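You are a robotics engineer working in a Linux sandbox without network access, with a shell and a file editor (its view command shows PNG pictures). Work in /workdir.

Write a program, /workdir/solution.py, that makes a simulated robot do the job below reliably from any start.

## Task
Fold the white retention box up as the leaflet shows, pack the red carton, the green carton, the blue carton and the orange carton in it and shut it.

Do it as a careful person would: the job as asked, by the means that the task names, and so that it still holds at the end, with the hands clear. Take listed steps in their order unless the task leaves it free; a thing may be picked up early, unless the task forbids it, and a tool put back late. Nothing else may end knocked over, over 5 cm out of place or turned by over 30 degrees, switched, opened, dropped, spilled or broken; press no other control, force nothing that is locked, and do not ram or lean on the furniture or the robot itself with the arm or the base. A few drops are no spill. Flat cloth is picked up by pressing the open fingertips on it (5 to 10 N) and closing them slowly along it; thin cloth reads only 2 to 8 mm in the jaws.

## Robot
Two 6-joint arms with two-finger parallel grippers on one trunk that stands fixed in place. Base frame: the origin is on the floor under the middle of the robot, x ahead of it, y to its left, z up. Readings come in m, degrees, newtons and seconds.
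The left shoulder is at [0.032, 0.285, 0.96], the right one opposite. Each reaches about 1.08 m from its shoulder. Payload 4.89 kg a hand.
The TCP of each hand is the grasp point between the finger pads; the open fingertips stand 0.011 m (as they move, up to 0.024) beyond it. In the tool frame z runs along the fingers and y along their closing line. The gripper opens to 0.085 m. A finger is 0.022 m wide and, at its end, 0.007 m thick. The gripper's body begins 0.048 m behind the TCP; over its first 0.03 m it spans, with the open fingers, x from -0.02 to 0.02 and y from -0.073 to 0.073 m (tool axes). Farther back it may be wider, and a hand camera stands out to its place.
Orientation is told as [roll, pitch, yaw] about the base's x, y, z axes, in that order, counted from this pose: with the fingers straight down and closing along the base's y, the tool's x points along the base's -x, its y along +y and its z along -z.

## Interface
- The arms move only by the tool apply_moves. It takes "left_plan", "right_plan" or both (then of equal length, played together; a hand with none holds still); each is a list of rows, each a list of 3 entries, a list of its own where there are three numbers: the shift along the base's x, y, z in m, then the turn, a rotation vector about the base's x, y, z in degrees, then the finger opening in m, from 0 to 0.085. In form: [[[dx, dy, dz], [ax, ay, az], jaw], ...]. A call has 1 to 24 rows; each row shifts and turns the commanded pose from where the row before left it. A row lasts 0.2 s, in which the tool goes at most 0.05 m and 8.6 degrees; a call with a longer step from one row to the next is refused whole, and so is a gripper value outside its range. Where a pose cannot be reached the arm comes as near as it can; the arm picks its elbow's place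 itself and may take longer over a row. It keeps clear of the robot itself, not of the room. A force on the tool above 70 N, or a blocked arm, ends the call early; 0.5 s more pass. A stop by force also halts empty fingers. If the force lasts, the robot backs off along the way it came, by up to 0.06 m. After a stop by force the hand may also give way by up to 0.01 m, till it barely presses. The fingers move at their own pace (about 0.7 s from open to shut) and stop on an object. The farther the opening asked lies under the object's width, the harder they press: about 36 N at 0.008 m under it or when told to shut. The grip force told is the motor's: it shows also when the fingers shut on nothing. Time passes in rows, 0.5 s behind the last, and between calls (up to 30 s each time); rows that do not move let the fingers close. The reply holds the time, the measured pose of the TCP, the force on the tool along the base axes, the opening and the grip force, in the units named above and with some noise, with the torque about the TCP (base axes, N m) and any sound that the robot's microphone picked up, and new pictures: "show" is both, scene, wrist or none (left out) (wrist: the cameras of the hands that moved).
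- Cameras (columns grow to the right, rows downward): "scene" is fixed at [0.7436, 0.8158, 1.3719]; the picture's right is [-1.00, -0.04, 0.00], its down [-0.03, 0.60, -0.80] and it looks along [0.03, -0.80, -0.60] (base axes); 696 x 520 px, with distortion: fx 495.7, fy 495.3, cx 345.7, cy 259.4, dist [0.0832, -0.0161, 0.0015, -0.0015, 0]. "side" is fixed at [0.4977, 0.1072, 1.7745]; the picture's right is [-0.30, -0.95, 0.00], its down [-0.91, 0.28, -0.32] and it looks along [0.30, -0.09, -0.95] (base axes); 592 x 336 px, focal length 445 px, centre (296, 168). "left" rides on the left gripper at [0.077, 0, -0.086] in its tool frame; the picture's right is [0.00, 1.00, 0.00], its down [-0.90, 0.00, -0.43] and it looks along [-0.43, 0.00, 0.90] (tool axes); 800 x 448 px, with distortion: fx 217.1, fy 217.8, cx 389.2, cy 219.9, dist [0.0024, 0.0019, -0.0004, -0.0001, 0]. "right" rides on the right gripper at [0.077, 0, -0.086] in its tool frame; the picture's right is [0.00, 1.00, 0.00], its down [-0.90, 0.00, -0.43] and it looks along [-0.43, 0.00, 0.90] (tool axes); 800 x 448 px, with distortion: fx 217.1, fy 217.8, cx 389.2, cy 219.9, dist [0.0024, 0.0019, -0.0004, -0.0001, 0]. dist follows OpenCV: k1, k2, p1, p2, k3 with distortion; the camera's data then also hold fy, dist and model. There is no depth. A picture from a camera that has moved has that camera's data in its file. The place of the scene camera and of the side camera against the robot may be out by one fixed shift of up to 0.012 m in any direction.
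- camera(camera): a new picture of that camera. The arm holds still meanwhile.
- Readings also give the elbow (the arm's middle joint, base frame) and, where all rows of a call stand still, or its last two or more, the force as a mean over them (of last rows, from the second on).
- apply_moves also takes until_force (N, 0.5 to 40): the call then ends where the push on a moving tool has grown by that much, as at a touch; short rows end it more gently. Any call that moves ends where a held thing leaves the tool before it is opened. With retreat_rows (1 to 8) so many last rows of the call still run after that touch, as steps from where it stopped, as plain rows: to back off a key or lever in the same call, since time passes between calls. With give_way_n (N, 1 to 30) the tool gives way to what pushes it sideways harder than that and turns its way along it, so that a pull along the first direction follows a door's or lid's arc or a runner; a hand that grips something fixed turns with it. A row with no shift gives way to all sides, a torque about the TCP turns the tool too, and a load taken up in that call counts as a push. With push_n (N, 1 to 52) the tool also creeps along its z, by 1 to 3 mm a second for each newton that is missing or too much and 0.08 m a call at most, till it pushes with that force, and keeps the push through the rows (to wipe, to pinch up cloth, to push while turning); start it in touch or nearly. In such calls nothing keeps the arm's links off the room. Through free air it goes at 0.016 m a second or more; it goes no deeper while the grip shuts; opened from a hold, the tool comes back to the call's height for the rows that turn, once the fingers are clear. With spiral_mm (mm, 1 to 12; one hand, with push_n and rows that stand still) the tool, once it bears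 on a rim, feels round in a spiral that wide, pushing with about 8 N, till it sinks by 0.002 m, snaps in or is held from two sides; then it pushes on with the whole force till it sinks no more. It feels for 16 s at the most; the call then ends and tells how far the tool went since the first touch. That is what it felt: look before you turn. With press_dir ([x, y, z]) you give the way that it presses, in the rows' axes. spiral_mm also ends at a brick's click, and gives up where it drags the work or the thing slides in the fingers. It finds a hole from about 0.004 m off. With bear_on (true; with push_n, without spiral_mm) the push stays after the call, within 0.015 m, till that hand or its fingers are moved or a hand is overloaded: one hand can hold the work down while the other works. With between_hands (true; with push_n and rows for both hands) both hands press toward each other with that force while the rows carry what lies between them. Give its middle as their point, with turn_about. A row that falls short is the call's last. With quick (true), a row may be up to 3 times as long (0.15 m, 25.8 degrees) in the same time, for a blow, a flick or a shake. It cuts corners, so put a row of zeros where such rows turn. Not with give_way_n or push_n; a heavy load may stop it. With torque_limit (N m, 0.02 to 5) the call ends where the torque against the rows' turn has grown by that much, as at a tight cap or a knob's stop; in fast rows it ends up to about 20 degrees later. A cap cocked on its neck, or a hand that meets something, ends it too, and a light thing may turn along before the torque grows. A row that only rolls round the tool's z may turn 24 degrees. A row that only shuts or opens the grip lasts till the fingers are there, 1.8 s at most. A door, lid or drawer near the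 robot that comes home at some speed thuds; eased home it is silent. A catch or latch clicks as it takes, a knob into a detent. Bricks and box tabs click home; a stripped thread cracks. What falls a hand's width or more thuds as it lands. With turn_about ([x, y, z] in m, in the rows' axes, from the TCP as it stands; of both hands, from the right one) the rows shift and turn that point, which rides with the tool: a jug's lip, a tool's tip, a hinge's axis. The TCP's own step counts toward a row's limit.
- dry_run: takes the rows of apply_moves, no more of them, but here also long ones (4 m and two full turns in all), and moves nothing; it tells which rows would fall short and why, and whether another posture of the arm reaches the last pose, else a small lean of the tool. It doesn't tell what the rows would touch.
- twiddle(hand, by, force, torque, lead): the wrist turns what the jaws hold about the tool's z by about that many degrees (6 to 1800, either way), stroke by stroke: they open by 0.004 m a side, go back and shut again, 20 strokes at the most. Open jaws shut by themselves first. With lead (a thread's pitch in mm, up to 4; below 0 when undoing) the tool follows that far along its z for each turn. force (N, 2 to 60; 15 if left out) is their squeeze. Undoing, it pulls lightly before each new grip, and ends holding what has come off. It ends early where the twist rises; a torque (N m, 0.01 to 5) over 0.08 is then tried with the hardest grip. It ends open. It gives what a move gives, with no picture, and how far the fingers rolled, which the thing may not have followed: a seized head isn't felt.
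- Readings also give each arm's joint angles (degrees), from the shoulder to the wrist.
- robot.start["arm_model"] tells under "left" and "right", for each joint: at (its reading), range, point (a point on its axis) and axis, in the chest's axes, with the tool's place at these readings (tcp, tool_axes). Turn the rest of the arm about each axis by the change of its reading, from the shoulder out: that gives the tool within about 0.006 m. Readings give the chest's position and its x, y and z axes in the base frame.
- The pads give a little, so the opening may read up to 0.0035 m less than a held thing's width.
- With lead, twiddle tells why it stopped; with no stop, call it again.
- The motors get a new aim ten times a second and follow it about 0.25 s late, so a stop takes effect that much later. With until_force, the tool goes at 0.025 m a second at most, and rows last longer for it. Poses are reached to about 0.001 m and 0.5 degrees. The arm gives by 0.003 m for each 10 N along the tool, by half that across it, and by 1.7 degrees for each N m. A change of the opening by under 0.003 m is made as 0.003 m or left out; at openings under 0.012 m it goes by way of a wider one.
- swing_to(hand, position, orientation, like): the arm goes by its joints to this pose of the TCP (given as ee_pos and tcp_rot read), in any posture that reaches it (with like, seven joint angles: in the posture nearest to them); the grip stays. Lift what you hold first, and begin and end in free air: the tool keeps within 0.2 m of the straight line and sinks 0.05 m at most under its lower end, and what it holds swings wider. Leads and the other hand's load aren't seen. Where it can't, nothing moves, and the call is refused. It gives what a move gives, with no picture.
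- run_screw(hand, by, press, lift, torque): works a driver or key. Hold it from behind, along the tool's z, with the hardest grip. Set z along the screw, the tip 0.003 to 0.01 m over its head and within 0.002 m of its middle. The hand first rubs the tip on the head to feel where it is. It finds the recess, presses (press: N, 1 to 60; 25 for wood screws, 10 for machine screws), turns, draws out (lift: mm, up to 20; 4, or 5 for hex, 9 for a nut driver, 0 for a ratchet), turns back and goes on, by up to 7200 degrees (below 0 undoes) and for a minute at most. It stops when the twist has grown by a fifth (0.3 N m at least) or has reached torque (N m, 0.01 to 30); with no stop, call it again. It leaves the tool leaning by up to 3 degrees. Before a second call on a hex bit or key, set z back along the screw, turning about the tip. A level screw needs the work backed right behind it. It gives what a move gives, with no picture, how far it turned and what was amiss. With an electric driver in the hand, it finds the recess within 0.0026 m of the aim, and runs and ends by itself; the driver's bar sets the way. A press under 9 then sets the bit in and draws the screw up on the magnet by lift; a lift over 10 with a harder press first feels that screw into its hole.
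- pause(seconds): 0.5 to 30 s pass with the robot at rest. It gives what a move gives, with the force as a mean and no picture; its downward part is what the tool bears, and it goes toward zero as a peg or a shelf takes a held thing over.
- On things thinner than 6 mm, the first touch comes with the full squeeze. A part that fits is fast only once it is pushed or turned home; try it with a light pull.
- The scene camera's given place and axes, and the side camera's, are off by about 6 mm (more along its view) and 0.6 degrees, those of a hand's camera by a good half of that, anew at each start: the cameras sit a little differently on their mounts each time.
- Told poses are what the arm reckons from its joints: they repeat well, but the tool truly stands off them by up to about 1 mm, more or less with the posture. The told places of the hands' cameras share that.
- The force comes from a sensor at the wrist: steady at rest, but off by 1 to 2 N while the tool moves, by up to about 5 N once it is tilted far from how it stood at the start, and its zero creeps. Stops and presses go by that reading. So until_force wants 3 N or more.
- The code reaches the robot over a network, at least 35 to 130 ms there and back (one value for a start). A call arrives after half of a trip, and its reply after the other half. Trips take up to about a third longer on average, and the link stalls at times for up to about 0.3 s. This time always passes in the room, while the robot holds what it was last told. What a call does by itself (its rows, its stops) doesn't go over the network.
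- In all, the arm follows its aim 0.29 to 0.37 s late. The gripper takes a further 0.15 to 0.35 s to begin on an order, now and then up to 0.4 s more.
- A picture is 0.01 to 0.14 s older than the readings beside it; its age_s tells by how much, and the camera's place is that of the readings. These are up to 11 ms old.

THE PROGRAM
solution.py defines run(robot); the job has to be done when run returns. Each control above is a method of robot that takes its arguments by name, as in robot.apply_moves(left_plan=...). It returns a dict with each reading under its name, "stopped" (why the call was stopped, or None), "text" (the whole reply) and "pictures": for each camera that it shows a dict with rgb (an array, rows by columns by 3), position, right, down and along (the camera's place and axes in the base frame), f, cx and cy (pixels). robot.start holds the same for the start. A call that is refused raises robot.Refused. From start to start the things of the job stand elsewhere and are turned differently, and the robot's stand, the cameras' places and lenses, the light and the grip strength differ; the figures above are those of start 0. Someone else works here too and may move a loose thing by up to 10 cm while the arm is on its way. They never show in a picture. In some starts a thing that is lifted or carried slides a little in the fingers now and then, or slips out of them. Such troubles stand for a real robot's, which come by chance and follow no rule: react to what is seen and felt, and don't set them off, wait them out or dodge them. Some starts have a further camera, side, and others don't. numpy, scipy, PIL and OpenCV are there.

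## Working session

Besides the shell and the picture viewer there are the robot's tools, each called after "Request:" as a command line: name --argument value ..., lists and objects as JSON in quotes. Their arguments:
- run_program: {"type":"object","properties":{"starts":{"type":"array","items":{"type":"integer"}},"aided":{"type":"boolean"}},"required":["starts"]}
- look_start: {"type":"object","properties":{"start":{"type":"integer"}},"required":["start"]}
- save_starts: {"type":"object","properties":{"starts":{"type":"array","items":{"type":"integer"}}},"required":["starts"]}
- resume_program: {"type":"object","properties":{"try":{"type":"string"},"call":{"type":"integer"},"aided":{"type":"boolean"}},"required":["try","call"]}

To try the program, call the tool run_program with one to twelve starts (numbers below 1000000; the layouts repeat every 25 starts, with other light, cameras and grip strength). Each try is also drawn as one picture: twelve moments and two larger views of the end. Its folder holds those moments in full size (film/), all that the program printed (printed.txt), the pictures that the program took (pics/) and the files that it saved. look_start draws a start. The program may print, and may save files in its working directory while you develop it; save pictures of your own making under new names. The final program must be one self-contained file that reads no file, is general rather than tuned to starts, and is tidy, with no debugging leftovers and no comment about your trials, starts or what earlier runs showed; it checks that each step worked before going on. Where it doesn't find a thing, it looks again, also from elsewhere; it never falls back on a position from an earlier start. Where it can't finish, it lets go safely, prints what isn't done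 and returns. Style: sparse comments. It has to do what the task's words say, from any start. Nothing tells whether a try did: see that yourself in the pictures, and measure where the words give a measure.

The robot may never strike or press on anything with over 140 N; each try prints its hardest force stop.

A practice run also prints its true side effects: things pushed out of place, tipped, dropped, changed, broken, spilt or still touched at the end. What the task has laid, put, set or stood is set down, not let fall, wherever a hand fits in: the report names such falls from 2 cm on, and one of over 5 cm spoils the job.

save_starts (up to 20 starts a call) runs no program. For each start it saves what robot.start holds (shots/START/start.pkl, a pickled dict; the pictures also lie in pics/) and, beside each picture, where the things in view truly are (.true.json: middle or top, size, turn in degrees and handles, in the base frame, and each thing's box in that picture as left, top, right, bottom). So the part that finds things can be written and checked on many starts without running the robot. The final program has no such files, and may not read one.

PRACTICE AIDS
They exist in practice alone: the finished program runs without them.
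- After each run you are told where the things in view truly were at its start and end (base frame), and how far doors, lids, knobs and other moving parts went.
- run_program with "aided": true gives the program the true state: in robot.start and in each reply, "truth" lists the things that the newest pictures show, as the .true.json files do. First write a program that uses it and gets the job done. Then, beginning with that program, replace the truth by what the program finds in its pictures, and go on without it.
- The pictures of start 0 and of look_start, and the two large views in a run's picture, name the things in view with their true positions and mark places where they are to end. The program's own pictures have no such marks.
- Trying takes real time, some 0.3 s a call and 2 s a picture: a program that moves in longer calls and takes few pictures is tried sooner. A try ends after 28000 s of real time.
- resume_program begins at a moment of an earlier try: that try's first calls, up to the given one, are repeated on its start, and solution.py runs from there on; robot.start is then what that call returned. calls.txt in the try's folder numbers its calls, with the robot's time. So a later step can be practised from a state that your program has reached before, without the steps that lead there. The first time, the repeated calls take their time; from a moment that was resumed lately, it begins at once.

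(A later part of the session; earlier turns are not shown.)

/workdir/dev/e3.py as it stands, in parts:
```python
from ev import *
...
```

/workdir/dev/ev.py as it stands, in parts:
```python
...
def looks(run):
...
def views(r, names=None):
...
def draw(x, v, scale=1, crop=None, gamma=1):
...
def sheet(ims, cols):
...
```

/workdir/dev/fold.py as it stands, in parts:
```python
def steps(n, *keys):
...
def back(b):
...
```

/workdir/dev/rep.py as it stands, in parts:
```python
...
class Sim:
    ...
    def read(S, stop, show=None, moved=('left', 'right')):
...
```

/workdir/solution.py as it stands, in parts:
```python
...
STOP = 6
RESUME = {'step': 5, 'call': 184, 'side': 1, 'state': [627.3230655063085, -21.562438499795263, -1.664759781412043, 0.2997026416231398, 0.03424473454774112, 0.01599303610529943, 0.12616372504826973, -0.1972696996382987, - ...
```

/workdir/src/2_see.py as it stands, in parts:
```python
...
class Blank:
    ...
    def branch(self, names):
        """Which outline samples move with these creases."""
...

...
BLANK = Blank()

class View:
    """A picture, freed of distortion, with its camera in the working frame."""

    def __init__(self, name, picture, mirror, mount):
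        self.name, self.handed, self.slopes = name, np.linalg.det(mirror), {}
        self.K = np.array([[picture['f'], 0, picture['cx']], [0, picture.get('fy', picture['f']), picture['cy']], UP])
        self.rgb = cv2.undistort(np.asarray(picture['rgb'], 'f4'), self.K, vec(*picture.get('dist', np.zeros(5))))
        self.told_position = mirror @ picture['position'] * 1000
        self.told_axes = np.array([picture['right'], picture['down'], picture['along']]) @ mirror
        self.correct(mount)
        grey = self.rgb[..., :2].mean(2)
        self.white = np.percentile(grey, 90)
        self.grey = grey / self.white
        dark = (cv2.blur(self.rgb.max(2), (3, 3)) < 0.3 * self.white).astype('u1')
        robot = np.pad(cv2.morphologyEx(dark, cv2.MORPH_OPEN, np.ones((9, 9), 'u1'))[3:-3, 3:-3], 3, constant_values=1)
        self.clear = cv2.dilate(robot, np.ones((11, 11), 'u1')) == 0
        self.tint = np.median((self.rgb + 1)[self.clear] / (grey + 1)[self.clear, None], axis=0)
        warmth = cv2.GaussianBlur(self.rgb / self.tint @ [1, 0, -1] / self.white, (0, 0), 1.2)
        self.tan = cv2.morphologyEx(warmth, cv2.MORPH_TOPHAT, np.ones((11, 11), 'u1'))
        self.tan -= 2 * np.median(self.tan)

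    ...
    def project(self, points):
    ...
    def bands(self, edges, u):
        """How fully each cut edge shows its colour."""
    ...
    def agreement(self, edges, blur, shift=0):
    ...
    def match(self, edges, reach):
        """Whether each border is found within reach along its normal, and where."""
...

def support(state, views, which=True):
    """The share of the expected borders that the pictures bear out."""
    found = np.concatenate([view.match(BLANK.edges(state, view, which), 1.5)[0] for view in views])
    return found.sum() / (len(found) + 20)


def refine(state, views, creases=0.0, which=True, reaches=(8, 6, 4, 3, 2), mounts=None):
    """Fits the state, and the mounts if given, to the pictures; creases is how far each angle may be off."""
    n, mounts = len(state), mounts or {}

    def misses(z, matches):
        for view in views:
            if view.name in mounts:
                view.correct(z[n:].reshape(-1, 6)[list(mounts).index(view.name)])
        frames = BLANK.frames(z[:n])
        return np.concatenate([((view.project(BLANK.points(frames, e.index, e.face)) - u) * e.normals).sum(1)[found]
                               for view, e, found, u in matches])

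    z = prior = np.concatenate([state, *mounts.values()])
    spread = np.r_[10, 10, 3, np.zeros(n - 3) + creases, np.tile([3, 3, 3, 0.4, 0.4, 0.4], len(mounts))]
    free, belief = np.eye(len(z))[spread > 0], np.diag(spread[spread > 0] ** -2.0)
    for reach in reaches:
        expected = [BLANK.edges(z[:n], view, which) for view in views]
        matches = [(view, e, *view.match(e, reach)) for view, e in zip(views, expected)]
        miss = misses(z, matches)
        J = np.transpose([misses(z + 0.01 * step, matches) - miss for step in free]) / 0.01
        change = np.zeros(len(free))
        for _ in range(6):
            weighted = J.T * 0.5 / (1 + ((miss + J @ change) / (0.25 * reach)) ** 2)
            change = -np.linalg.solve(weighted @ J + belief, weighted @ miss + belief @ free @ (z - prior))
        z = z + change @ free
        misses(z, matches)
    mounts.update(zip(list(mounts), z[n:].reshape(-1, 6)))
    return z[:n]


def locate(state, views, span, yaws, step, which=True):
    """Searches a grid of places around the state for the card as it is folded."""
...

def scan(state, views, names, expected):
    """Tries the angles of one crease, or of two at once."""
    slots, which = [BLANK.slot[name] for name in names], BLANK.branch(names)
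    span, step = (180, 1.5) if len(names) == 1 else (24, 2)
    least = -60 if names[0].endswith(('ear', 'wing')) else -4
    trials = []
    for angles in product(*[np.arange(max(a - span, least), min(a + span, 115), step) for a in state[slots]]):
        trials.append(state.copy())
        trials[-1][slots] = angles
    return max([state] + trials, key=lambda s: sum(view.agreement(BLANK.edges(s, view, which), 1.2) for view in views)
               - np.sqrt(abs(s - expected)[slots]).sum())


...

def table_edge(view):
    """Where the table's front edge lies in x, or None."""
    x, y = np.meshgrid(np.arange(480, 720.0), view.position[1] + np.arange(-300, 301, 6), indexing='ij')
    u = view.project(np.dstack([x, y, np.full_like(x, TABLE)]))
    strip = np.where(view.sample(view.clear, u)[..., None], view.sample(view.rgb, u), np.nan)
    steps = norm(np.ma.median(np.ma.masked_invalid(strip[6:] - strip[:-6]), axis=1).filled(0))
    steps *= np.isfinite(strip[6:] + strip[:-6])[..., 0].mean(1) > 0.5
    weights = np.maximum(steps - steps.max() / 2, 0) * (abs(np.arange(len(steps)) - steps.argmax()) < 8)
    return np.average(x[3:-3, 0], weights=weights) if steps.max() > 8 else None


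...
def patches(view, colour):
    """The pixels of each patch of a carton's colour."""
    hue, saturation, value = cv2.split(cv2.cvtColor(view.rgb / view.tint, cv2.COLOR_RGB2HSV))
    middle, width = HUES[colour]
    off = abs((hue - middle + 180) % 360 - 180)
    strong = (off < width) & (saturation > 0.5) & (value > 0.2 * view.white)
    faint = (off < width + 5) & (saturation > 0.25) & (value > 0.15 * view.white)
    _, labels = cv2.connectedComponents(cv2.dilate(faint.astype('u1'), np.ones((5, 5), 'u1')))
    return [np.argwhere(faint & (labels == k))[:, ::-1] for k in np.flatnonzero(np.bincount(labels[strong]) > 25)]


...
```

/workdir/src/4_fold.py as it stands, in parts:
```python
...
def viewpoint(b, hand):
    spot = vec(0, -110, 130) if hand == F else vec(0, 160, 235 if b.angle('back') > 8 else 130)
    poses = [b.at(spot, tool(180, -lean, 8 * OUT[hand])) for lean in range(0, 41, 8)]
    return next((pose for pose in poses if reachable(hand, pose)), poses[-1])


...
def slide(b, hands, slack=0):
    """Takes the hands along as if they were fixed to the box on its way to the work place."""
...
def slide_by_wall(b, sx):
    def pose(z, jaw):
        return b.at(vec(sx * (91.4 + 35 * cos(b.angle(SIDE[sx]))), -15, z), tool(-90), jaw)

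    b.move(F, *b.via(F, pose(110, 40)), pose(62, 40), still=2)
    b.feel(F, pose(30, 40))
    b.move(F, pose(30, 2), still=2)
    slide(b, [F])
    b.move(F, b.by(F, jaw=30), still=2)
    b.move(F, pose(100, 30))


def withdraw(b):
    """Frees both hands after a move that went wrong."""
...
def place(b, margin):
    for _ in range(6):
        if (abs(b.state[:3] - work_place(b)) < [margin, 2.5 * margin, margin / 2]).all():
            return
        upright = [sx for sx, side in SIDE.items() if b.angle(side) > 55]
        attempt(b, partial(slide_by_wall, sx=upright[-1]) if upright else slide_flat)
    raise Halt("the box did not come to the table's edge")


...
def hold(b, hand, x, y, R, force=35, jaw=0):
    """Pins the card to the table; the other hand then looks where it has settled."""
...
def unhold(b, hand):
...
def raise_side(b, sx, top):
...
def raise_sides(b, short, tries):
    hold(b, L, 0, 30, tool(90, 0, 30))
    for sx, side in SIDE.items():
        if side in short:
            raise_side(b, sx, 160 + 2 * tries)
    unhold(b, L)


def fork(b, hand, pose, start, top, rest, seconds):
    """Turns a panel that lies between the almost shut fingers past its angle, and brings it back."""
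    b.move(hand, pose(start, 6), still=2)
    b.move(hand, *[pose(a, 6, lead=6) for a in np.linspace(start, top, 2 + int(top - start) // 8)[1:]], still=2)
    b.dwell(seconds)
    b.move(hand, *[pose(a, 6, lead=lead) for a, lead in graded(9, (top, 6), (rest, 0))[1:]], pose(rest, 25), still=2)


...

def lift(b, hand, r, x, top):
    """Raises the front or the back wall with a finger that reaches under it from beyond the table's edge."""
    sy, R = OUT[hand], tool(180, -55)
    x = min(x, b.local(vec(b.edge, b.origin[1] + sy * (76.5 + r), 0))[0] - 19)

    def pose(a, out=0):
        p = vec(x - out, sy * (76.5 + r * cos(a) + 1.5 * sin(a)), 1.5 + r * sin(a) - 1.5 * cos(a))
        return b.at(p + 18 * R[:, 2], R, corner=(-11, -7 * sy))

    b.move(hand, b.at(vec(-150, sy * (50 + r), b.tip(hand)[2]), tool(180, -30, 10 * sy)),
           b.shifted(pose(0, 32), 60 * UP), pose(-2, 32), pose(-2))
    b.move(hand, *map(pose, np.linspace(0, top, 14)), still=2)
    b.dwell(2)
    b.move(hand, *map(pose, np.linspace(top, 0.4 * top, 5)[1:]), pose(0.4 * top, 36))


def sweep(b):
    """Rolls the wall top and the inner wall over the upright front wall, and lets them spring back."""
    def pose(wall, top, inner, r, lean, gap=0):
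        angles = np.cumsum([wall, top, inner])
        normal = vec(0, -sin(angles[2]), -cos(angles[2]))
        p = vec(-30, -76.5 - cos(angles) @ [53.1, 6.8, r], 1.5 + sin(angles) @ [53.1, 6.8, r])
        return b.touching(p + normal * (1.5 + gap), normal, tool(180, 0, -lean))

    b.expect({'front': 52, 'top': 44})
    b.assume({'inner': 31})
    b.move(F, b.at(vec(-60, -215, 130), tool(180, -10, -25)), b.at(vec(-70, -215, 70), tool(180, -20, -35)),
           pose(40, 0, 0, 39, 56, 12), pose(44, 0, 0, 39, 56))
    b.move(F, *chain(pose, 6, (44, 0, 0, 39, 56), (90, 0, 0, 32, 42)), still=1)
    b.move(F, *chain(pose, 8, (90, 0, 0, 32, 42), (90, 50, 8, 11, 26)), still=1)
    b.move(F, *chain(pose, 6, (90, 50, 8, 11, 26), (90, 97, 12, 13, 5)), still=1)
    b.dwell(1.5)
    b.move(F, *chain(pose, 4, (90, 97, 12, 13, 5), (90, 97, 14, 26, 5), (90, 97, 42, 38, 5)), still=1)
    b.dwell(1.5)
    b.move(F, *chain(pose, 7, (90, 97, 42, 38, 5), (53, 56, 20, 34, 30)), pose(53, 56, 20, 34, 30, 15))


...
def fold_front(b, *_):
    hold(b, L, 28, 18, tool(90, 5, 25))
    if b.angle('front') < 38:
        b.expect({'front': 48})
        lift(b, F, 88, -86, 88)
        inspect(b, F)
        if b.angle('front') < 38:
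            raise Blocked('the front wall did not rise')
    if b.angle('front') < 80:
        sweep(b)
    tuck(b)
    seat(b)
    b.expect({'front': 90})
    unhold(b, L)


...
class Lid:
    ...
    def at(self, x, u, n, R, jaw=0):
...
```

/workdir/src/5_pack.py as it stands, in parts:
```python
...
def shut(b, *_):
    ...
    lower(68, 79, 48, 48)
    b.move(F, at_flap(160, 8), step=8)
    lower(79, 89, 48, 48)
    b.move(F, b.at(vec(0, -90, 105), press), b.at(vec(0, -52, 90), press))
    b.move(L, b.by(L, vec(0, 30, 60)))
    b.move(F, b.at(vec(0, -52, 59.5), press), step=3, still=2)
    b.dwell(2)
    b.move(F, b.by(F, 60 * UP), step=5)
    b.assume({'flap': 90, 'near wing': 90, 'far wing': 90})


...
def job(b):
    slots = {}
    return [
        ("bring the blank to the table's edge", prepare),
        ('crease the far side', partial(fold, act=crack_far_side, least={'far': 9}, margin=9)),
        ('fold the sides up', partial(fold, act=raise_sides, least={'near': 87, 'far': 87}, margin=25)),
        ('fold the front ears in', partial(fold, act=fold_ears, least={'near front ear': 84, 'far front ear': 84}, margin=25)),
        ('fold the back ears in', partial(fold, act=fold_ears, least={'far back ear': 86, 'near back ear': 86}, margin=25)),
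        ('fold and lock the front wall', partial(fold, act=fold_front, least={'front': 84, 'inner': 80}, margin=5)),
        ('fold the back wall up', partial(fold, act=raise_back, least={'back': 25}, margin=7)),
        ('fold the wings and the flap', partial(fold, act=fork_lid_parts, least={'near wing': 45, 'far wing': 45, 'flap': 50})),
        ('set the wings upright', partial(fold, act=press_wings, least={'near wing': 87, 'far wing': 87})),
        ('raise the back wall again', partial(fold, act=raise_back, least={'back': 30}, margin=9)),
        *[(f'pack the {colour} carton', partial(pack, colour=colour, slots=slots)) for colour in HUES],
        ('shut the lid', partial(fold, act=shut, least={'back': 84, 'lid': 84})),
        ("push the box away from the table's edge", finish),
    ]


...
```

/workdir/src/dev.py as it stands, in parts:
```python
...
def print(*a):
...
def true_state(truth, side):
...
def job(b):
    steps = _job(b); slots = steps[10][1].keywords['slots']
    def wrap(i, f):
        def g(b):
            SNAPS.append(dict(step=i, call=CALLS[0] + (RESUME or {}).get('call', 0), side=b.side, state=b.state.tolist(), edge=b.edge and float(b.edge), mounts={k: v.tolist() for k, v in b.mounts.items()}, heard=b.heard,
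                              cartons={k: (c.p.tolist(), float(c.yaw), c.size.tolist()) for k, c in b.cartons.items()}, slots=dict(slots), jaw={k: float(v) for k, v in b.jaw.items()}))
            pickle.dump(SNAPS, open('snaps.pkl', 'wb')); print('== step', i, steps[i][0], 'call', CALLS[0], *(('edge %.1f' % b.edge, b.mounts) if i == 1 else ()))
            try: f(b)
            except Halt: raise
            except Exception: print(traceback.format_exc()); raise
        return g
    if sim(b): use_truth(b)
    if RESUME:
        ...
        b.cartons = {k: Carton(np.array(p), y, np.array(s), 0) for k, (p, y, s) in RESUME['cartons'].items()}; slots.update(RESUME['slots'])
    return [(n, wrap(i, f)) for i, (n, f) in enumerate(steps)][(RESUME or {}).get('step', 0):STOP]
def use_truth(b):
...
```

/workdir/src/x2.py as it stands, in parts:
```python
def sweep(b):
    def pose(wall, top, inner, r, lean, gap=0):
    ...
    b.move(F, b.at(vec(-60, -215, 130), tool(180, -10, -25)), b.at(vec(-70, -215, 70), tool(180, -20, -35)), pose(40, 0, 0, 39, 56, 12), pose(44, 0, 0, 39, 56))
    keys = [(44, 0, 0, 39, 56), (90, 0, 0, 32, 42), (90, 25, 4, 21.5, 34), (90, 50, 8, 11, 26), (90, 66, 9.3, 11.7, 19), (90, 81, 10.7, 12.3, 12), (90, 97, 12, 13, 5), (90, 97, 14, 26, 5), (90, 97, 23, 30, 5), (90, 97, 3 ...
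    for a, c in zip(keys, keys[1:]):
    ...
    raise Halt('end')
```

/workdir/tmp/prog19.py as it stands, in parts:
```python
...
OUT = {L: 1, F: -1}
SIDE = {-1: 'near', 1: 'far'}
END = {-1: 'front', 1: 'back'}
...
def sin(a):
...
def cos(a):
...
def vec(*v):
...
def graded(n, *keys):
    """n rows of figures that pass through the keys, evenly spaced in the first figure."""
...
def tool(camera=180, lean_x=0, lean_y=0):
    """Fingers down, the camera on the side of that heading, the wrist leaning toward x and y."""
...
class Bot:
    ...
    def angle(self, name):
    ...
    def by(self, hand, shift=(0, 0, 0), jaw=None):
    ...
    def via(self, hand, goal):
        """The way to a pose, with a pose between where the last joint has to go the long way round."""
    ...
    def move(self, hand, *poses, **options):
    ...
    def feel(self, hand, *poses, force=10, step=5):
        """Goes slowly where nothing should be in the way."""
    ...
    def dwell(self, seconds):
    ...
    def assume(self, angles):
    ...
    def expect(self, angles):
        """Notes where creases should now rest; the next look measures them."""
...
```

```bash
cd /workdir/src; python - <<'E'
s=open('4_fold.py').read()
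a=s.index("def fork("); z=s.index("def lift(")
s=s[:a]+'''def fork(b, hand, pose, start, top, rest, seconds, lead=6):
    """Turns a panel that lies between the almost shut fingers past its angle, and brings it back."""
    b.move(hand, pose(start, 6), still=2)
    b.move(hand, *[pose(a, 6, lead=lead) for a in np.linspace(start, top, 2 + int(top - start) // 8)[1:]], still=2)
    b.dwell(seconds)
    b.move(hand, *[pose(a, 6, lead=ahead) for a, ahead in graded(9, (top, lead), (rest, 0))[1:]])
    b.move(hand, pose(rest, 25), still=2)


def fold_ear(b, hand, sx, top, rest):
    sy = OUT[hand]
    name = f'{SIDE[sx]} {END[sy]} ear'
    start = b.angle(name)

    def pose(a, jaw, z=33, lead=0):
        return b.at(vec(sx * (91.4 - 47 * sin(a)), sy * (73.2 + 47 * cos(a)), z),
                    tool(90 * sy + sx * sy * (a + lead) + 180 * (sx < 0)), jaw)

    b.expect({name: rest, SIDE[sx]: 88})
    b.move(hand, *b.via(hand, pose(start, 50, 90)), pose(start, 50, 66), still=2)
    b.feel(hand, pose(start, 50))
    fork(b, hand, pose, start, top, rest + 2, 3, lead=9.5)
    b.move(hand, pose(rest + 2, 25, 90))


def fold_ears(b, short, tries):
    hand, helper = (F, L) if 'front' in short[0] else (L, F)
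    if helper == L:
        hold(b, L, 0, 30, tool(90, 0, 30))
    else:
        hold(b, F, -20, -15, tool(-90, -8, -27))
    top, rest = (141, 81) if hand == F else (150, 89)
    for name in short:
        fold_ear(b, hand, -1 if 'near' in name else 1, top + 3 * tries, rest)
    unhold(b, helper)


'''+s[z:]
s=s.replace('''    def pose(z, jaw):
        return b.at(vec(sx * (91.4 + 35 * cos(b.angle(SIDE[sx]))), -15, z), tool(-90), jaw)

    b.move(F, *b.via(F, pose(110, 40)), pose(62, 40), still=2)
    b.feel(F, pose(30, 40))
    b.move(F, pose(30, 2), still=2)
    slide(b, [F])
    b.move(F, b.by(F, jaw=30), still=2)
    b.move(F, pose(100, 30))
''','''    def pose(z, jaw):
        return b.at(vec(sx * 91.4, -15, z), tool(-90), jaw)

    opening = 30 + 106 * abs(cos(b.angle(SIDE[sx])))
    b.expect({SIDE[sx]: b.angle(SIDE[sx])})
    b.move(F, *b.via(F, pose(110, opening)), pose(62, opening), still=2)
    b.feel(F, pose(30, opening))
    b.move(F, pose(30, 2), still=2)
    slide(b, [F])
    b.move(F, b.by(F, jaw=30), still=2)
    b.move(F, pose(100, 30))
''')
s=s.replace("if b.angle(side) > 55]","if b.angle(side) > 62]")
s=s.replace("spot = vec(0, -110, 130) if hand == F else vec(0, 160, 235 if b.angle('back') > 8 else 130)","spot = vec(25, -110, 135) if hand == F else vec(55, 160, 235) if b.angle('back') > 8 else vec(25, 160, 135)")
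s=s.replace("raise_side(b, sx, 160 + 2 * tries)","raise_side(b, sx, 163 + 2 * tries)")
open('4_fold.py','w').write(s)
s=open('5_pack.py').read()
s=s.replace("'near front ear': 84, 'far front ear': 84","'near front ear': 76, 'far front ear': 76")
open('5_pack.py','w').write(s)
s=open('dev.py').read()
s=s.replace("    return [(n, wrap(i, f)) for i, (n, f) in enumerate(steps)][(RESUME or {}).get('step', 0):STOP]","    steps = steps[:STOP] + [('end', lambda b: None)]\n    return [(n, wrap(i, f)) for i, (n, f) in enumerate(steps)][(RESUME or {}).get('step', 0):]")
open('dev.py','w').write(s)
E
./build dev exp=x2 resume=036_start19:3 stop=6
```

```text
/workdir/runs/036_start19 call 134
```

Request:
resume_program --try "036_start19" --call 134 --aided true

```text
start 19: the program ran to its end; ended at 462 s after 123 calls; force stops 0; side effects: none; picture: runs/039_start19/film.png
truly, at the start (base frame, m): white retention box middle [0.749, -0.095, 0.741], turned -2.0 degrees; red carton middle [0.802, 0.389, 0.75], turned -116.0 degrees; white retention box inside top [0.749, -0.093, 0.743], turned -2.0 degrees; green carton middle [0.833, 0.281, 0.75], turned 128.0 degrees; blue carton middle [0.67, -0.389, 0.75], turned -167.0 degrees; orange carton middle [0.922, -0.333, 0.75], turned 96.0 degrees; white retention box left front ear middle [0.628, -0.194, 0.741], turned to -0.0 degrees (shut 90.0, open 0.0); white retention box left lid wing middle [0.648, 0.113, 0.741], turned to 0.0 degrees (shut 90.0, open 0.0); white retention box left back ear middle [0.634, 0.011, 0.741], turned to 0.0 degrees (shut 90.0, open 0.0); white retention box inner wall middle [0.744, -0.257, 0.741], turned to -0.0 degrees (shut 90.0, open 0.0); white retention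 box wall top middle [0.745, -0.228, 0.741], turned to -0.0 degrees (shut 90.0, open 0.0); white retention box front wall middle [0.746, -0.198, 0.741], turned to -0.0 degrees (shut 90.0, open 0.0); white retention box left side middle [0.631, -0.091, 0.741], turned to -0.0 degrees (shut 90.0, open 0.0); white retention box lid middle [0.755, 0.106, 0.741], turned to 0.0 degrees (shut 90.0, open 0.0); white retention box lid flap middle [0.758, 0.2, 0.741], turned to 0.0 degrees (shut 90.0, open 0.0); white retention box back wall middle [0.752, 0.008, 0.741], turned to -0.0 degrees (shut 90.0, open 0.0)
truly, at the end (base frame, m): white retention box middle [0.625, -0.012, 0.741], turned -1.0 degrees; red carton middle [0.802, 0.389, 0.75], turned -116.0 degrees; white retention box inside top [0.625, -0.01, 0.743], turned -1.0 degrees; green carton middle [0.661, 0.401, 0.75], turned 128.0 degrees; blue carton middle [0.67, -0.389, 0.75], turned -167.0 degrees; orange carton middle [0.84, -0.397, 0.75], turned 96.0 degrees; white retention box lid flap middle [0.629, 0.283, 0.742], turned to 0.0 degrees (shut 90.0, open 0.0); white retention box right lid wing middle [0.735, 0.191, 0.742], turned to 1.1 degrees (shut 90.0, open 0.0); white retention box inner wall middle [0.624, -0.106, 0.813], turned to 10.1 degrees (shut 90.0, open 0.0); white retention box lid middle [0.628, 0.19, 0.741], turned to 0.0 degrees (shut 90.0, open 0.0); white retention box wall top middle [0.623, -0.12, 0.787], turned to 56.7 degrees (shut 90.0, open 0.0); white retention box right front ear middle [0.686, -0.087, 0.768], turned to 87.6 degrees (shut 90.0, open 0.0); white retention box front wall middle [0.624, -0.105, 0.762], turned to 51.8 degrees (shut 90.0, open 0.0); white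 retention box left lid wing middle [0.521, 0.195, 0.741], turned to 0.0 degrees (shut 90.0, open 0.0); white retention box right back ear middle [0.688, 0.062, 0.768], turned to 87.8 degrees (shut 90.0, open 0.0); white retention box back wall middle [0.627, 0.092, 0.741], turned to 0.0 degrees (shut 90.0, open 0.0)
truly, parts that move: white retention box left front ear turns from 90 (shut) to 0 (open) degrees: -0 at the start, -35.5 to 141.3 on the way, 87.6 at the end; white retention box left lid wing turns from 90 (shut) to 0 (open) degrees: 0 at the start, 0 to 0 on the way, 0 at the end; white retention box left back ear turns from 90 (shut) to 0 (open) degrees: 0 at the start, -35 to 152 on the way, 86.2 at the end; white retention box inner wall turns from 90 (shut) to 0 (open) degrees: -0 at the start, -0 to 24.9 on the way, 10.1 at the end; white retention box wall top turns from 90 (shut) to 0 (open) degrees: -0 at the start, -0 to 98.6 on the way, 56.7 at the end; white retention box front wall turns from 90 (shut) to 0 (open) degrees: -0 at the start, -0 to 90.6 on the way, 51.8 at the end; white retention box left side turns from 90 (shut) to 0 (open) degrees: -0 at the start, -0 to 92.5 on the way, 90.3 at the end; white retention box lid turns from 90 (shut) to 0 (open) degrees: 0 at the start, -0.2 to 0 on the way, 0 at the end
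```

```bash
cd /workdir; ./show 039_start19 3 | grep -v '^ \.'; grep fold_ear runs/039*/log.txt | cut -c1-90 | awk 'NR%6==4||NR%6==5'; sed -n '130,138p' runs/039*/calls.txt
```

```text
== step 3 fold the front ears in call 0
L0 hold t=245 [625.9 -20.8 -1.1] sup 0.82 err [-0.1 -0.8 -0.1]
L1 attempt t=311 [626.3 -21.9 -3.] sup 0.84 err [0.3 -0.9 -0.] near=87 NFE=82(82) far=88(89) FFE=84(84)
== step 4 fold the back ears in call 29
L2 hold t=320 [626.9 -21.8 -3.] sup 0.75 err [0.9 -0.8 0.]
L3 attempt t=388 [628.5 -21.8 -3.6] sup 0.82 err [0.5 -0.8 -0.6] near=87 NBE=87(86) far=87 FBE=89(88)
== step 5 fold and lock the front wall call 58
L4 attempt t=406 [624. -19.2 -0.5] sup 0.82 err [0. -1.2 -0.5] far=90
L5 hold t=415 [623.8 -18.7 -0.5] sup 0.83 err [-0.2 -0.7 -0.5]
L6 fold_front t=432 [624. -18.3 -0.7] sup 0.69 err [-1. -0.3 -0.7] front=48(47)
 spy (90, 0, 0, 32, 42) 87 [625. -18. 0.] front=86 top=4 inner=3 near=84 far=87 NFE=89 FFE=89 tip [-30. -83.1 93.4] F [1.1 -0.8 -0.1]
 spy (90, 25, 4, 21.5, 34) 91 [625. -18. 0.] front=90 top=12 inner=10 near=84 far=87 NFE=91 FFE=90 tip [-29.2 -68.1 83.2] F [2.9 -2.9 4.]
 spy (90, 50, 8, 11, 26) 95 [625. -18. 0.] front=90 top=36 inner=12 near=84 far=87 NFE=93 FFE=90 tip [-29.8 -63. 69.3] F [0.5 -1. 8.8]
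 spy (90, 66, 9.3, 11.7, 19) 99 [625. -18. 0.] front=91 top=60 inner=10 near=85 far=88 NFE=95 FFE=91 tip [-29.5 -59.5 62.2] F [2. -2.2 8.2]
 spy (90, 81, 10.7, 12.3, 12) 103 [625. -18. 0.] front=91 top=72 inner=10 near=87 far=88 NFE=96 FFE=92 tip [-29.7 -58. 58.8] F [1.9 -3.9 8.9]
 spy (90, 97, 12, 13, 5) 107 [625. -18. 0.] front=91 top=87 inner=9 near=89 far=89 NFE=96 FFE=92 tip [-30.4 -55.7 54.1] F [1.6 -4.2 9.3]
 spy (90, 97, 14, 26, 5) 111 [625. -18. 0.] front=90 top=97 inner=12 near=90 far=90 NFE=92 FFE=91 tip [-31. -43.3 46.6] F [1.4 -1.3 5.8]
 spy (90, 97, 23, 30, 5) 115 [625. -18. 0.] front=90 top=98 inner=13 near=90 far=90 NFE=91 FFE=91 tip [-30.3 -40.6 44.3] F [0.3 -1.1 7.]
 spy (90, 97, 32, 34, 5) 119 [625. -18. 0.] front=90 top=99 inner=24 near=90 far=90 NFE=90 FFE=90 tip [-29.6 -39.2 37.1] F [1. 0.3 7.]
Stopped: end. Not done: fold and lock the front wall; end.
  . fold_ear 10 r tip [-61.8 -36.6  32.3] F [-0.4  0.9 -1.8] w 7.2
  . fold_ear 13 r tip [-45.1 -78.6  34.7] F [-0.3  0.2 -0.1] w 24.9
  . fold_ear 22 r tip [ 42.6 -79.9  32.6] F [ 0.1  0.2 -0.1] w 24.9
  . fold_ear 35 l tip [117.4 113.1  65.7] F [-0.6  0.1 -0.8] w 50.5
  . fold_ear 44 l tip [-118.7  112.3   65.9] F [-0.6  0.3 -0.4] w 49.9
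  . fold_ear 45 l tip [-118.3  110.9   32.9] F [-0.9  0.5 -0.5] w 49.9
130 231.2 s apply_moves
131 233.1 s apply_moves
132 236.5 s apply_moves
133 236.7 s camera
134 236.8 s camera
135 240.0 s apply_moves
136 243.0 s apply_moves
137 244.6 s apply_moves
138 244.7 s camera
```

```bash
cd /workdir/src; sed -i 's/(90, 66, 9.3, 11.7, 19), (90, 81, 10.7, 12.3, 12), (90, 97, 12, 13, 5), (90, 97, 14, 26, 5), (90, 97, 23, 30, 5), (90, 97, 32, 34, 5)\]/(87, 62, 9, 11, 21), (86, 75, 10, 11.5, 15), (86, 88, 11, 12, 10), (87, 98, 12, 13, 5), (90, 97, 14, 26, 5), (90, 97, 32, 34, 5), (90, 97, 42, 38, 5)]/' x2.py; ./build dev exp=x2 resume=036_start19:5 stop=6
```

```text
/workdir/runs/036_start19 call 184
```

Request:
resume_program --try "036_start19" --call 184 --aided true

```text
start 19: the program ran to its end; ended at 433 s after 58 calls; force stops 0; side effects: none; picture: runs/040_start19/film.png
truly, at the start (base frame, m): white retention box middle [0.749, -0.095, 0.741], turned -2.0 degrees; red carton middle [0.802, 0.389, 0.75], turned -116.0 degrees; white retention box inside top [0.749, -0.093, 0.743], turned -2.0 degrees; green carton middle [0.833, 0.281, 0.75], turned 128.0 degrees; blue carton middle [0.67, -0.389, 0.75], turned -167.0 degrees; orange carton middle [0.922, -0.333, 0.75], turned 96.0 degrees; white retention box left front ear middle [0.628, -0.194, 0.741], turned to -0.0 degrees (shut 90.0, open 0.0); white retention box left lid wing middle [0.648, 0.113, 0.741], turned to 0.0 degrees (shut 90.0, open 0.0); white retention box left back ear middle [0.634, 0.011, 0.741], turned to 0.0 degrees (shut 90.0, open 0.0); white retention box inner wall middle [0.744, -0.257, 0.741], turned to -0.0 degrees (shut 90.0, open 0.0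); white retention box wall top middle [0.745, -0.228, 0.741], turned to -0.0 degrees (shut 90.0, open 0.0); white retention box front wall middle [0.746, -0.198, 0.741], turned to -0.0 degrees (shut 90.0, open 0.0); white retention box left side middle [0.631, -0.091, 0.741], turned to -0.0 degrees (shut 90.0, open 0.0); white retention box lid middle [0.755, 0.106, 0.741], turned to 0.0 degrees (shut 90.0, open 0.0); white retention box lid flap middle [0.758, 0.2, 0.741], turned to 0.0 degrees (shut 90.0, open 0.0); white retention box back wall middle [0.752, 0.008, 0.741], turned to -0.0 degrees (shut 90.0, open 0.0)
truly, at the end (base frame, m): white retention box middle [0.629, -0.02, 0.741], turned -2.0 degrees; red carton middle [0.802, 0.389, 0.75], turned -116.0 degrees; white retention box inside top [0.629, -0.018, 0.743], turned -2.0 degrees; green carton middle [0.661, 0.401, 0.75], turned 128.0 degrees; blue carton middle [0.67, -0.389, 0.75], turned -167.0 degrees; orange carton middle [0.84, -0.397, 0.75], turned 96.0 degrees; white retention box lid flap middle [0.637, 0.275, 0.742], turned to 0.0 degrees (shut 90.0, open 0.0); white retention box right lid wing middle [0.742, 0.182, 0.742], turned to 1.1 degrees (shut 90.0, open 0.0); white retention box inner wall middle [0.626, -0.111, 0.81], turned to 39.8 degrees (shut 90.0, open 0.0); white retention box wall top middle [0.625, -0.128, 0.787], turned to 37.7 degrees (shut 90.0, open 0.0); white retention box lid middle [0.635, 0.182, 0.741], turned to 0.0 degrees (shut 90.0, open 0.0); white retention box right front ear middle [0.69, -0.096, 0.769], turned to 88.2 degrees (shut 90.0, open 0.0); white retention box front wall middle [0.626, -0.112, 0.763], turned to 52.6 degrees (shut 90.0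, open 0.0); white retention box left lid wing middle [0.528, 0.188, 0.741], turned to 0.0 degrees (shut 90.0, open 0.0); white retention box right back ear middle [0.694, 0.052, 0.769], turned to 89.8 degrees (shut 90.0, open 0.0); white retention box left front ear middle [0.563, -0.091, 0.769], turned to 88.8 degrees (shut 90.0, open 0.0)
truly, parts that move: white retention box left front ear turns from 90 (shut) to 0 (open) degrees: -0 at the start, -0 to 113.2 on the way, 88.8 at the end; white retention box left lid wing turns from 90 (shut) to 0 (open) degrees: 0 at the start, 0 to 0 on the way, 0 at the end; white retention box left back ear turns from 90 (shut) to 0 (open) degrees: 0 at the start, 0 to 89 on the way, 88.9 at the end; white retention box inner wall turns from 90 (shut) to 0 (open) degrees: -0 at the start, -0 to 74.5 on the way, 39.8 at the end; white retention box wall top turns from 90 (shut) to 0 (open) degrees: -0 at the start, -0 to 70.8 on the way, 37.7 at the end; white retention box front wall turns from 90 (shut) to 0 (open) degrees: -0 at the start, -0 to 92.1 on the way, 52.6 at the end; white retention box left side turns from 90 (shut) to 0 (open) degrees: -0 at the start, -0 to 87.9 on the way, 87.9 at the end; white retention box lid turns from 90 (shut) to 0 (open) degrees: 0 at the start, 0 to 0 on the way, 0 at the end
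```

```bash
cd /workdir; ./show 040_start19 5 | grep -v '^ \.'
```

```text
== step 5 fold and lock the front wall call 0
L0 hold t=385 [627.2 -21.5 -1.7] sup 0.82 err [0.2 -0.5 -0.7]
L1 fold_front t=402 [628.1 -21.4 -1.7] sup 0.80 err [0.1 -0.4 0.3] front=48(47)
 spy (90, 0, 0, 32, 42) 18 [628. -21. -2.] front=86 top=3 inner=3 near=85 far=79 NFE=89 FFE=89 tip [-30.7 -83.2 93.] F [2.2 -0.6 -0.1]
 spy (90, 25, 4, 21.5, 34) 22 [628. -21. -2.] front=91 top=11 inner=8 near=84 far=79 NFE=100 FFE=94 tip [-29.5 -68.9 82.9] F [1.3 -2.3 3.1]
 spy (90, 50, 8, 11, 26) 26 [628. -21. -2.] front=92 top=33 inner=12 near=84 far=79 NFE=113 FFE=100 tip [-29.5 -62. 69.2] F [0.7 -1.7 8.5]
 spy (87, 62, 9, 11, 21) 30 [628. -21. -2.] front=92 top=42 inner=11 near=84 far=79 NFE=113 FFE=100 tip [-29.5 -63.1 64.9] F [1.7 -1. 10.]
 spy (86, 75, 10, 11.5, 15) 34 [628. -21. -2.] front=92 top=55 inner=10 near=84 far=81 NFE=108 FFE=102 tip [-29.7 -63. 61.2] F [2.6 -0. 11.6]
 spy (86, 88, 11, 12, 10) 38 [628. -21. -2.] front=92 top=64 inner=10 near=84 far=83 NFE=107 FFE=103 tip [-29.8 -62.3 59.6] F [3.9 -5. 15.]
 spy (87, 98, 12, 13, 5) 42 [629. -21. -2.] front=92 top=68 inner=10 near=84 far=84 NFE=107 FFE=105 tip [-29.9 -61.4 58.5] F [-1. -13.8 27.1]
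 spy (90, 97, 14, 26, 5) 46 [629. -21. -2.] front=92 top=50 inner=50 near=85 far=85 NFE=104 FFE=103 tip [-28. -43.8 55.2] F [0.6 -14.6 39.9]
 spy (90, 97, 32, 34, 5) 50 [629. -21. -2.] front=88 top=71 inner=74 near=87 far=87 NFE=89 FFE=89 tip [-34.7 -35. 19.9] F [0.6 1.2 3.8]
 spy (90, 97, 42, 38, 5) 54 [629. -21. -2.] front=87 top=67 inner=73 near=88 far=88 NFE=89 FFE=89 tip [-29.9 -39.3 30.] F [0.5 2.3 4.]
Stopped: end. Not done: fold and lock the front wall; end.
```

```bash
cd /workdir/src; python - <<'E'
s=open('2_see.py').read()
s=s.replace("""        robot = np.pad(cv2.morphologyEx(dark, cv2.MORPH_OPEN, np.ones((9, 9), 'u1'))[3:-3, 3:-3], 3, constant_values=1)
        self.clear = cv2.dilate(robot, np.ones((11, 11), 'u1')) == 0
""","""        robot = cv2.morphologyEx(cv2.morphologyEx(dark, cv2.MORPH_OPEN, square(9)), cv2.MORPH_CLOSE, square(25))
        self.clear = cv2.dilate(np.pad(robot[3:-3, 3:-3], 3, constant_values=1), square(11)) == 0
""")
s=s.replace("np.ones((11, 11), 'u1')","square(11)").replace("np.ones((5, 5), 'u1')","square(5)")
s=s.replace("""class View:
""","""def square(size):
    return np.ones((size, size), 'u1')


class View:
""")
a=s.index("def support("); z=s.index("def refine(")
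s=s[:a]+'''def support(state, views, which=True):
    """The share of the expected borders that the pictures bear out."""
    found = []
    for view in views:
        edges = BLANK.edges(state, view, which)
        found += [*view.match(edges, 1.5)[0] | (edges.band > 1.2) & (view.bands(edges, view.project(edges.points)) > 0.7)]
    return sum(found) / (len(found) + 20)


'''+s[z:]
a=s.index("def scan("); z=s.index("def table_edge")
s=s[:a]+'''def evidence(state, views, names):
    return sum(view.agreement(BLANK.edges(state, view, BLANK.branch(names)), 1.2) for view in views)


def scan(state, views, names, expected, cost=0):
    """Tries the angles of one crease, or of two at once; they change only on good evidence."""
    slots = [BLANK.slot[name] for name in names]
    span, step = (180, 1.5) if len(names) == 1 else (24, 2)
    least = -50 if names[0].endswith(('ear', 'wing')) else -4
    trials = []
    for angles in product(*[np.arange(max(a - span, least), min(a + span, 115), step) for a in state[slots]]):
        trials.append(state.copy())
        trials[-1][slots] = angles

    def merit(trial):
        return evidence(trial, views, names) - np.sqrt(abs(trial - expected)[slots]).sum()

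    best = max(trials, key=merit)
    return best if merit(best) > max(merit(state), 0) + cost else state


def track(state, views, bent):
    """The card's new state, or None; bent names the creases whose angles are in doubt."""
    steady = ~BLANK.branch(bent)
    fit = refine(state, views, which=steady)
    for span, yaws, step in ((16, range(-6, 7, 2), 4), (120, range(-32, 33, 4), 8)):
        if support(fit, views, steady) < 0.62:
            fit = max(fit, locate(state, views, (span, span), yaws, step, steady),
                      key=lambda s: support(s, views, steady))
    singles = [[name] for name in BLANK.slot if name in bent]
    pairs = [pair for pair in (['front', 'top'], ['back', 'lid']) if bent >= set(pair)]
    for names in singles + pairs + singles:
        fit = scan(fit, views, names, state)
    for name in BLANK.slot:
        if name not in bent and support(fit, views, BLANK.owner == BLANK.names.index(name)) < 0.4:
            fit = scan(fit, views, [name], state, cost=15)
    fit = refine(fit, views, [4 if name in bent else 0.5 for name in BLANK.slot], reaches=(4, 3, 2))
    return fit if support(fit, views) > 0.45 else None


'''+s[z:]
open('2_see.py','w').write(s)
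s=open('4_fold.py').read()
s=s.replace("(141, 81) if hand == F","(139, 80) if hand == F").replace("else (150, 89)","else (151, 89)")
s=s.replace("""    if b.angle('front') < 80:
        sweep(b)
""","""    if b.angle('top') + b.angle('inner') < 55:
        sweep(b)
""")
s=s.replace("""    b.expect({'front': 52, 'top': 44})
    b.assume({'inner': 31})
""","""    b.expect({'front': 52, 'top': 52})
    b.assume({'inner': 22})
""")
open('4_fold.py','w').write(s)
s=open('5_pack.py').read()
s=s.replace("'near front ear': 76, 'far front ear': 76","'near front ear': 75, 'far front ear': 75")
s=s.replace("least={'near': 87, 'far': 87}","least={'near': 88, 'far': 88}")
s=s.replace("""    b.assume({'flap': 90, 'near wing': 90, 'far wing': 90})
""","""    b.expect({'flap': 90, 'near wing': 90, 'far wing': 90})
""")
s=s.replace("least={'back': 84, 'lid': 84}","least={'back': 84, 'lid': 84, 'near wing': 70, 'far wing': 70}")
open('5_pack.py','w').write(s)
E
cd ../dev; python e3.py 036_start0 036_start19 > ../tmp/o1 & python e3.py 036_start5; wait; cat ../tmp/o1
```

```text
== 036_start5
12 attempt 0.96 0s [ 1.1  0.1 -0. ] far=16
14 attempt 0.87 1s [1.6 0.9 0.1] near=86 NFE=-23(-23) NBE=-23(-23) far=85 FFE=-16(-16) FBE=-15(-16)
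16 attempt 0.88 1s [ 1.3  0.8 -0. ] far=89 FFE=-23(-22) FBE=-22(-22)
18 attempt 0.89 1s [ 1.6  0.3 -0.3] near=84 NFE=87(87) far=81 FFE=93(92)
20 attempt 0.90 1s [0.9 0.5 0.4] near=69 NBE=-16(-17) far=85(84) FBE=92
23 attempt 0.89 1s [ 1.2  0.5 -0.3] near=85 NBE=89(89)
26 fold_front 0.87 0s [ 1.  -0.3  0.2] front=49(48)
27 tuck 0.85 1s [1.7 0.2 0.1] front=52(52) top=44(55) inner=31(17) FFE=93(90)
28 attempt 0.85 0s [0.8 0.3 0.4] front=90(90)
30 attempt 0.83 1s [1.1 0.4 0.2] back=36 lid=1(0)
32 attempt 0.82 2s [0.8 0.5 0.1] back=36 lid=1(0) flap=58(57) NW=55(55) FW=61
34 attempt 0.83 1s [ 1.3  0.3 -0.1] back=35 lid=0(-0) flap=58(57)
42 pack 0.80 0s [ 1.5  0.1 -0.1] inner=95(86)
44 pack 0.79 0s [ 1.8  0.  -0.1] inner=95(86)
45 attempt 0.66 3s [ 3.2  0.3 -0.8] inner=95(87) back=89 lid=85(86) NW=90(-10) FW=90(-10)
46 attempt 0.65 1s [ 2.6  0.6 -0. ] inner=95(87) NW=90(-13) FW=90(-13)
== 036_start0
15 attempt 0.95 0s [-0.6  1.   0.2] far=15
17 attempt 0.90 1s [-0.1  1.1  0.2] near=86 NFE=-21(-21) NBE=-21(-21) far=87 FFE=-28(-28) FBE=-27(-28)
19 attempt 0.88 1s [-0.9  0.6 -0. ] near=84 NFE=89(89) far=85 FFE=89(88)
21 attempt 0.89 1s [-0.8  0.8  0.1] near=70 NBE=76(75) far=83 FBE=89(89)
23 attempt 0.91 1s [-0.8  0.8  0.2] near=71 NBE=90(89)
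26 fold_front 0.90 0s [-0.2  1.1 -0.2] front=48(47)
27 tuck 0.48 1s [8.7 1.1 1.8] front=53(52) top=78(49) inner=31(25) near=75(86)
28 attempt 0.89 1s [ 0.   0.6 -0.2] front=53(52) top=42(49) inner=31(25)
29 hold 0.86 0s [-0.1  0.8 -0.3] top=42(49) inner=31(25)
30 attempt 0.91 1s [-0.8  0.5  0.5] front=54(52) top=42(49) inner=31(25)
31 attempt 0.90 0s [-0.3  0.3  0.4] top=42(49) inner=31(25)
32 hold 0.87 0s [0.1 0.4 0.3] top=42(49) inner=31(25)
33 attempt 0.90 1s [-0.7  0.7  0.1] front=54(52) top=43(49) inner=31(25)
== 036_start19
15 attempt 0.93 0s [-0.6 -1.5  0.3] far=16
19 attempt 0.86 1s [ 0.2 -0.8  0. ] near=86 NFE=-22(-22) NBE=-21(-22) far=86 FFE=-26(-26) FBE=-25(-26)
21 attempt 0.89 1s [-0.  -0.8 -0.1] near=93 NFE=-35(-35) NBE=-35(-35) far=91 FFE=-33(-32) FBE=-32(-32)
23 attempt 0.87 1s [ 0.3 -1.2 -0.4] near=83 NFE=89(89) far=84 FFE=89(88)
25 attempt 0.87 1s [ 0.3 -0.6 -0.7] near=85 NBE=90(89) far=79 FBE=90(90)
27 fold_front 0.85 0s [ 0.6 -0.5  0.2] front=48(47)
28 attempt 0.89 2s [ 0.7 -1.2  0.1] front=55(52) top=18(34) inner=31(16)
29 attempt 0.89 0s [ 0.5 -1.2 -0.2] top=18(34) inner=31(16)
30 attempt 0.87 0s [ 0.7 -1.4 -0.2] front=55(52) top=18(34) inner=31(16)
31 attempt 0.88 0s [ 0.2 -1.3 -0.4] front=55(52) top=17(34) inner=30(16)
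32 attempt 0.88 0s [ 0.  -1.5 -0.5] front=55(51) top=18(34) inner=31(16)
33 attempt 0.88 0s [ 0.4 -1.1 -0.3] front=55(51) top=18(34) inner=30(16)
34 attempt 0.88 0s [ 0.  -1.1 -0. ] front=54(51) top=17(34) inner=30(16)
```

```bash
cd /workdir/src; python - <<'E'
s=open('2_see.py').read()
a=s.index("def track("); z=s.index("def table_edge")
s=s[:a]+'''def fit_creases(state, views, bent):
    fit, singles = state, [[name] for name in BLANK.slot if name in bent]
    pairs = [pair for pair in (['front', 'top'], ['back', 'lid']) if bent >= set(pair)]
    for names in singles + pairs + singles:
        fit = scan(fit, views, names, state)
    for name in BLANK.slot:
        if name not in bent and support(fit, views, BLANK.owner == BLANK.names.index(name)) < 0.4:
            fit = scan(fit, views, [name], state, cost=15)
    return refine(fit, views, [4 if name in bent else 0.5 for name in BLANK.slot], reaches=(4, 3, 2))


def track(state, views, bent):
    """The card's new state, or None; bent names the creases whose angles are in doubt."""
    def guesses(steady):
        yield refine(state, views, which=steady)
        yield state
        yield locate(state, views, (16, 16), range(-6, 7, 2), 4, steady)
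        yield locate(state, views, (120, 120), range(-32, 33, 4), 8, steady)

    best, most = None, 0.45
    for guess in guesses(~BLANK.branch(bent)):
        fit = fit_creases(guess, views, bent)
        if support(fit, views) > most:
            best, most = fit, support(fit, views)
        if most > 0.72:
            break
    return best


'''+s[z:]
s=s.replace("def square(size):\n    return np.ones((size, size), 'u1')\n\n\nclass View:","def square(size):\n    return np.ones((size, size), 'u1')\n\n\nclass View:")
open('2_see.py','w').write(s)
s=open('4_fold.py').read()
s=s.replace("b.expect({'front': 52, 'top': 52})","b.expect({'front': 52, 'top': 52, 'near': 89, 'far': 89})")
open('4_fold.py','w').write(s)
E
cd ../dev; python e3.py 036_start0 | sed -n '7,9p'; python - <<'E'
from ev import *
r = looks('036_start5')[45]; V = views(r, (L, F)); x = r['state'].copy()
for n in BLANK.slot: x[BLANK.slot[n]] = 90 if n not in ('top', 'inner') else x[BLANK.slot[n]]
t = time.time(); y = track(x, V, {'back', 'lid', 'flap', 'near wing', 'far wing'}); print(y, support(y, V), time.time() - t, true_state(r['truth'], r['side'])[:3])
sheet([draw(s, v, 1.2, (130, 0, 660, 380)) for s in (y,) for v in V], 2)
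E
```

```text
26 fold_front 0.90 0s [-0.2  1.1 -0.2] front=48(47)
27 tuck 0.85 1s [-0.6  1.5 -0.4] front=53(52) top=44(49) inner=31(25)
28 attempt 0.90 1s [ 0.   0.7 -0.2] front=53(52) top=42(49) inner=31(25)
[638.3 -26.2  -0.4  90.6  93.4  85.4  90.3  84.7 109.4  83.5  -8.8  90.1  90.   78.5 -10.1  90.   89.9] 0.734533183352081 5.229032754898071 [637. -27.   0.]
```

View /workdir/tmp/a.png

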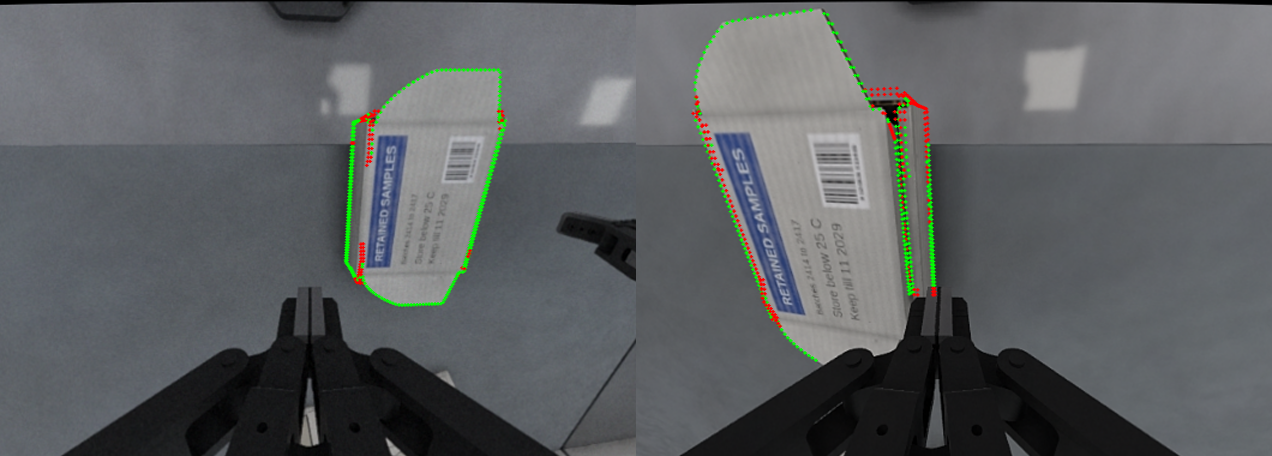

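```bash
cd /workdir; src/build dev
```

```text
(no output)
```

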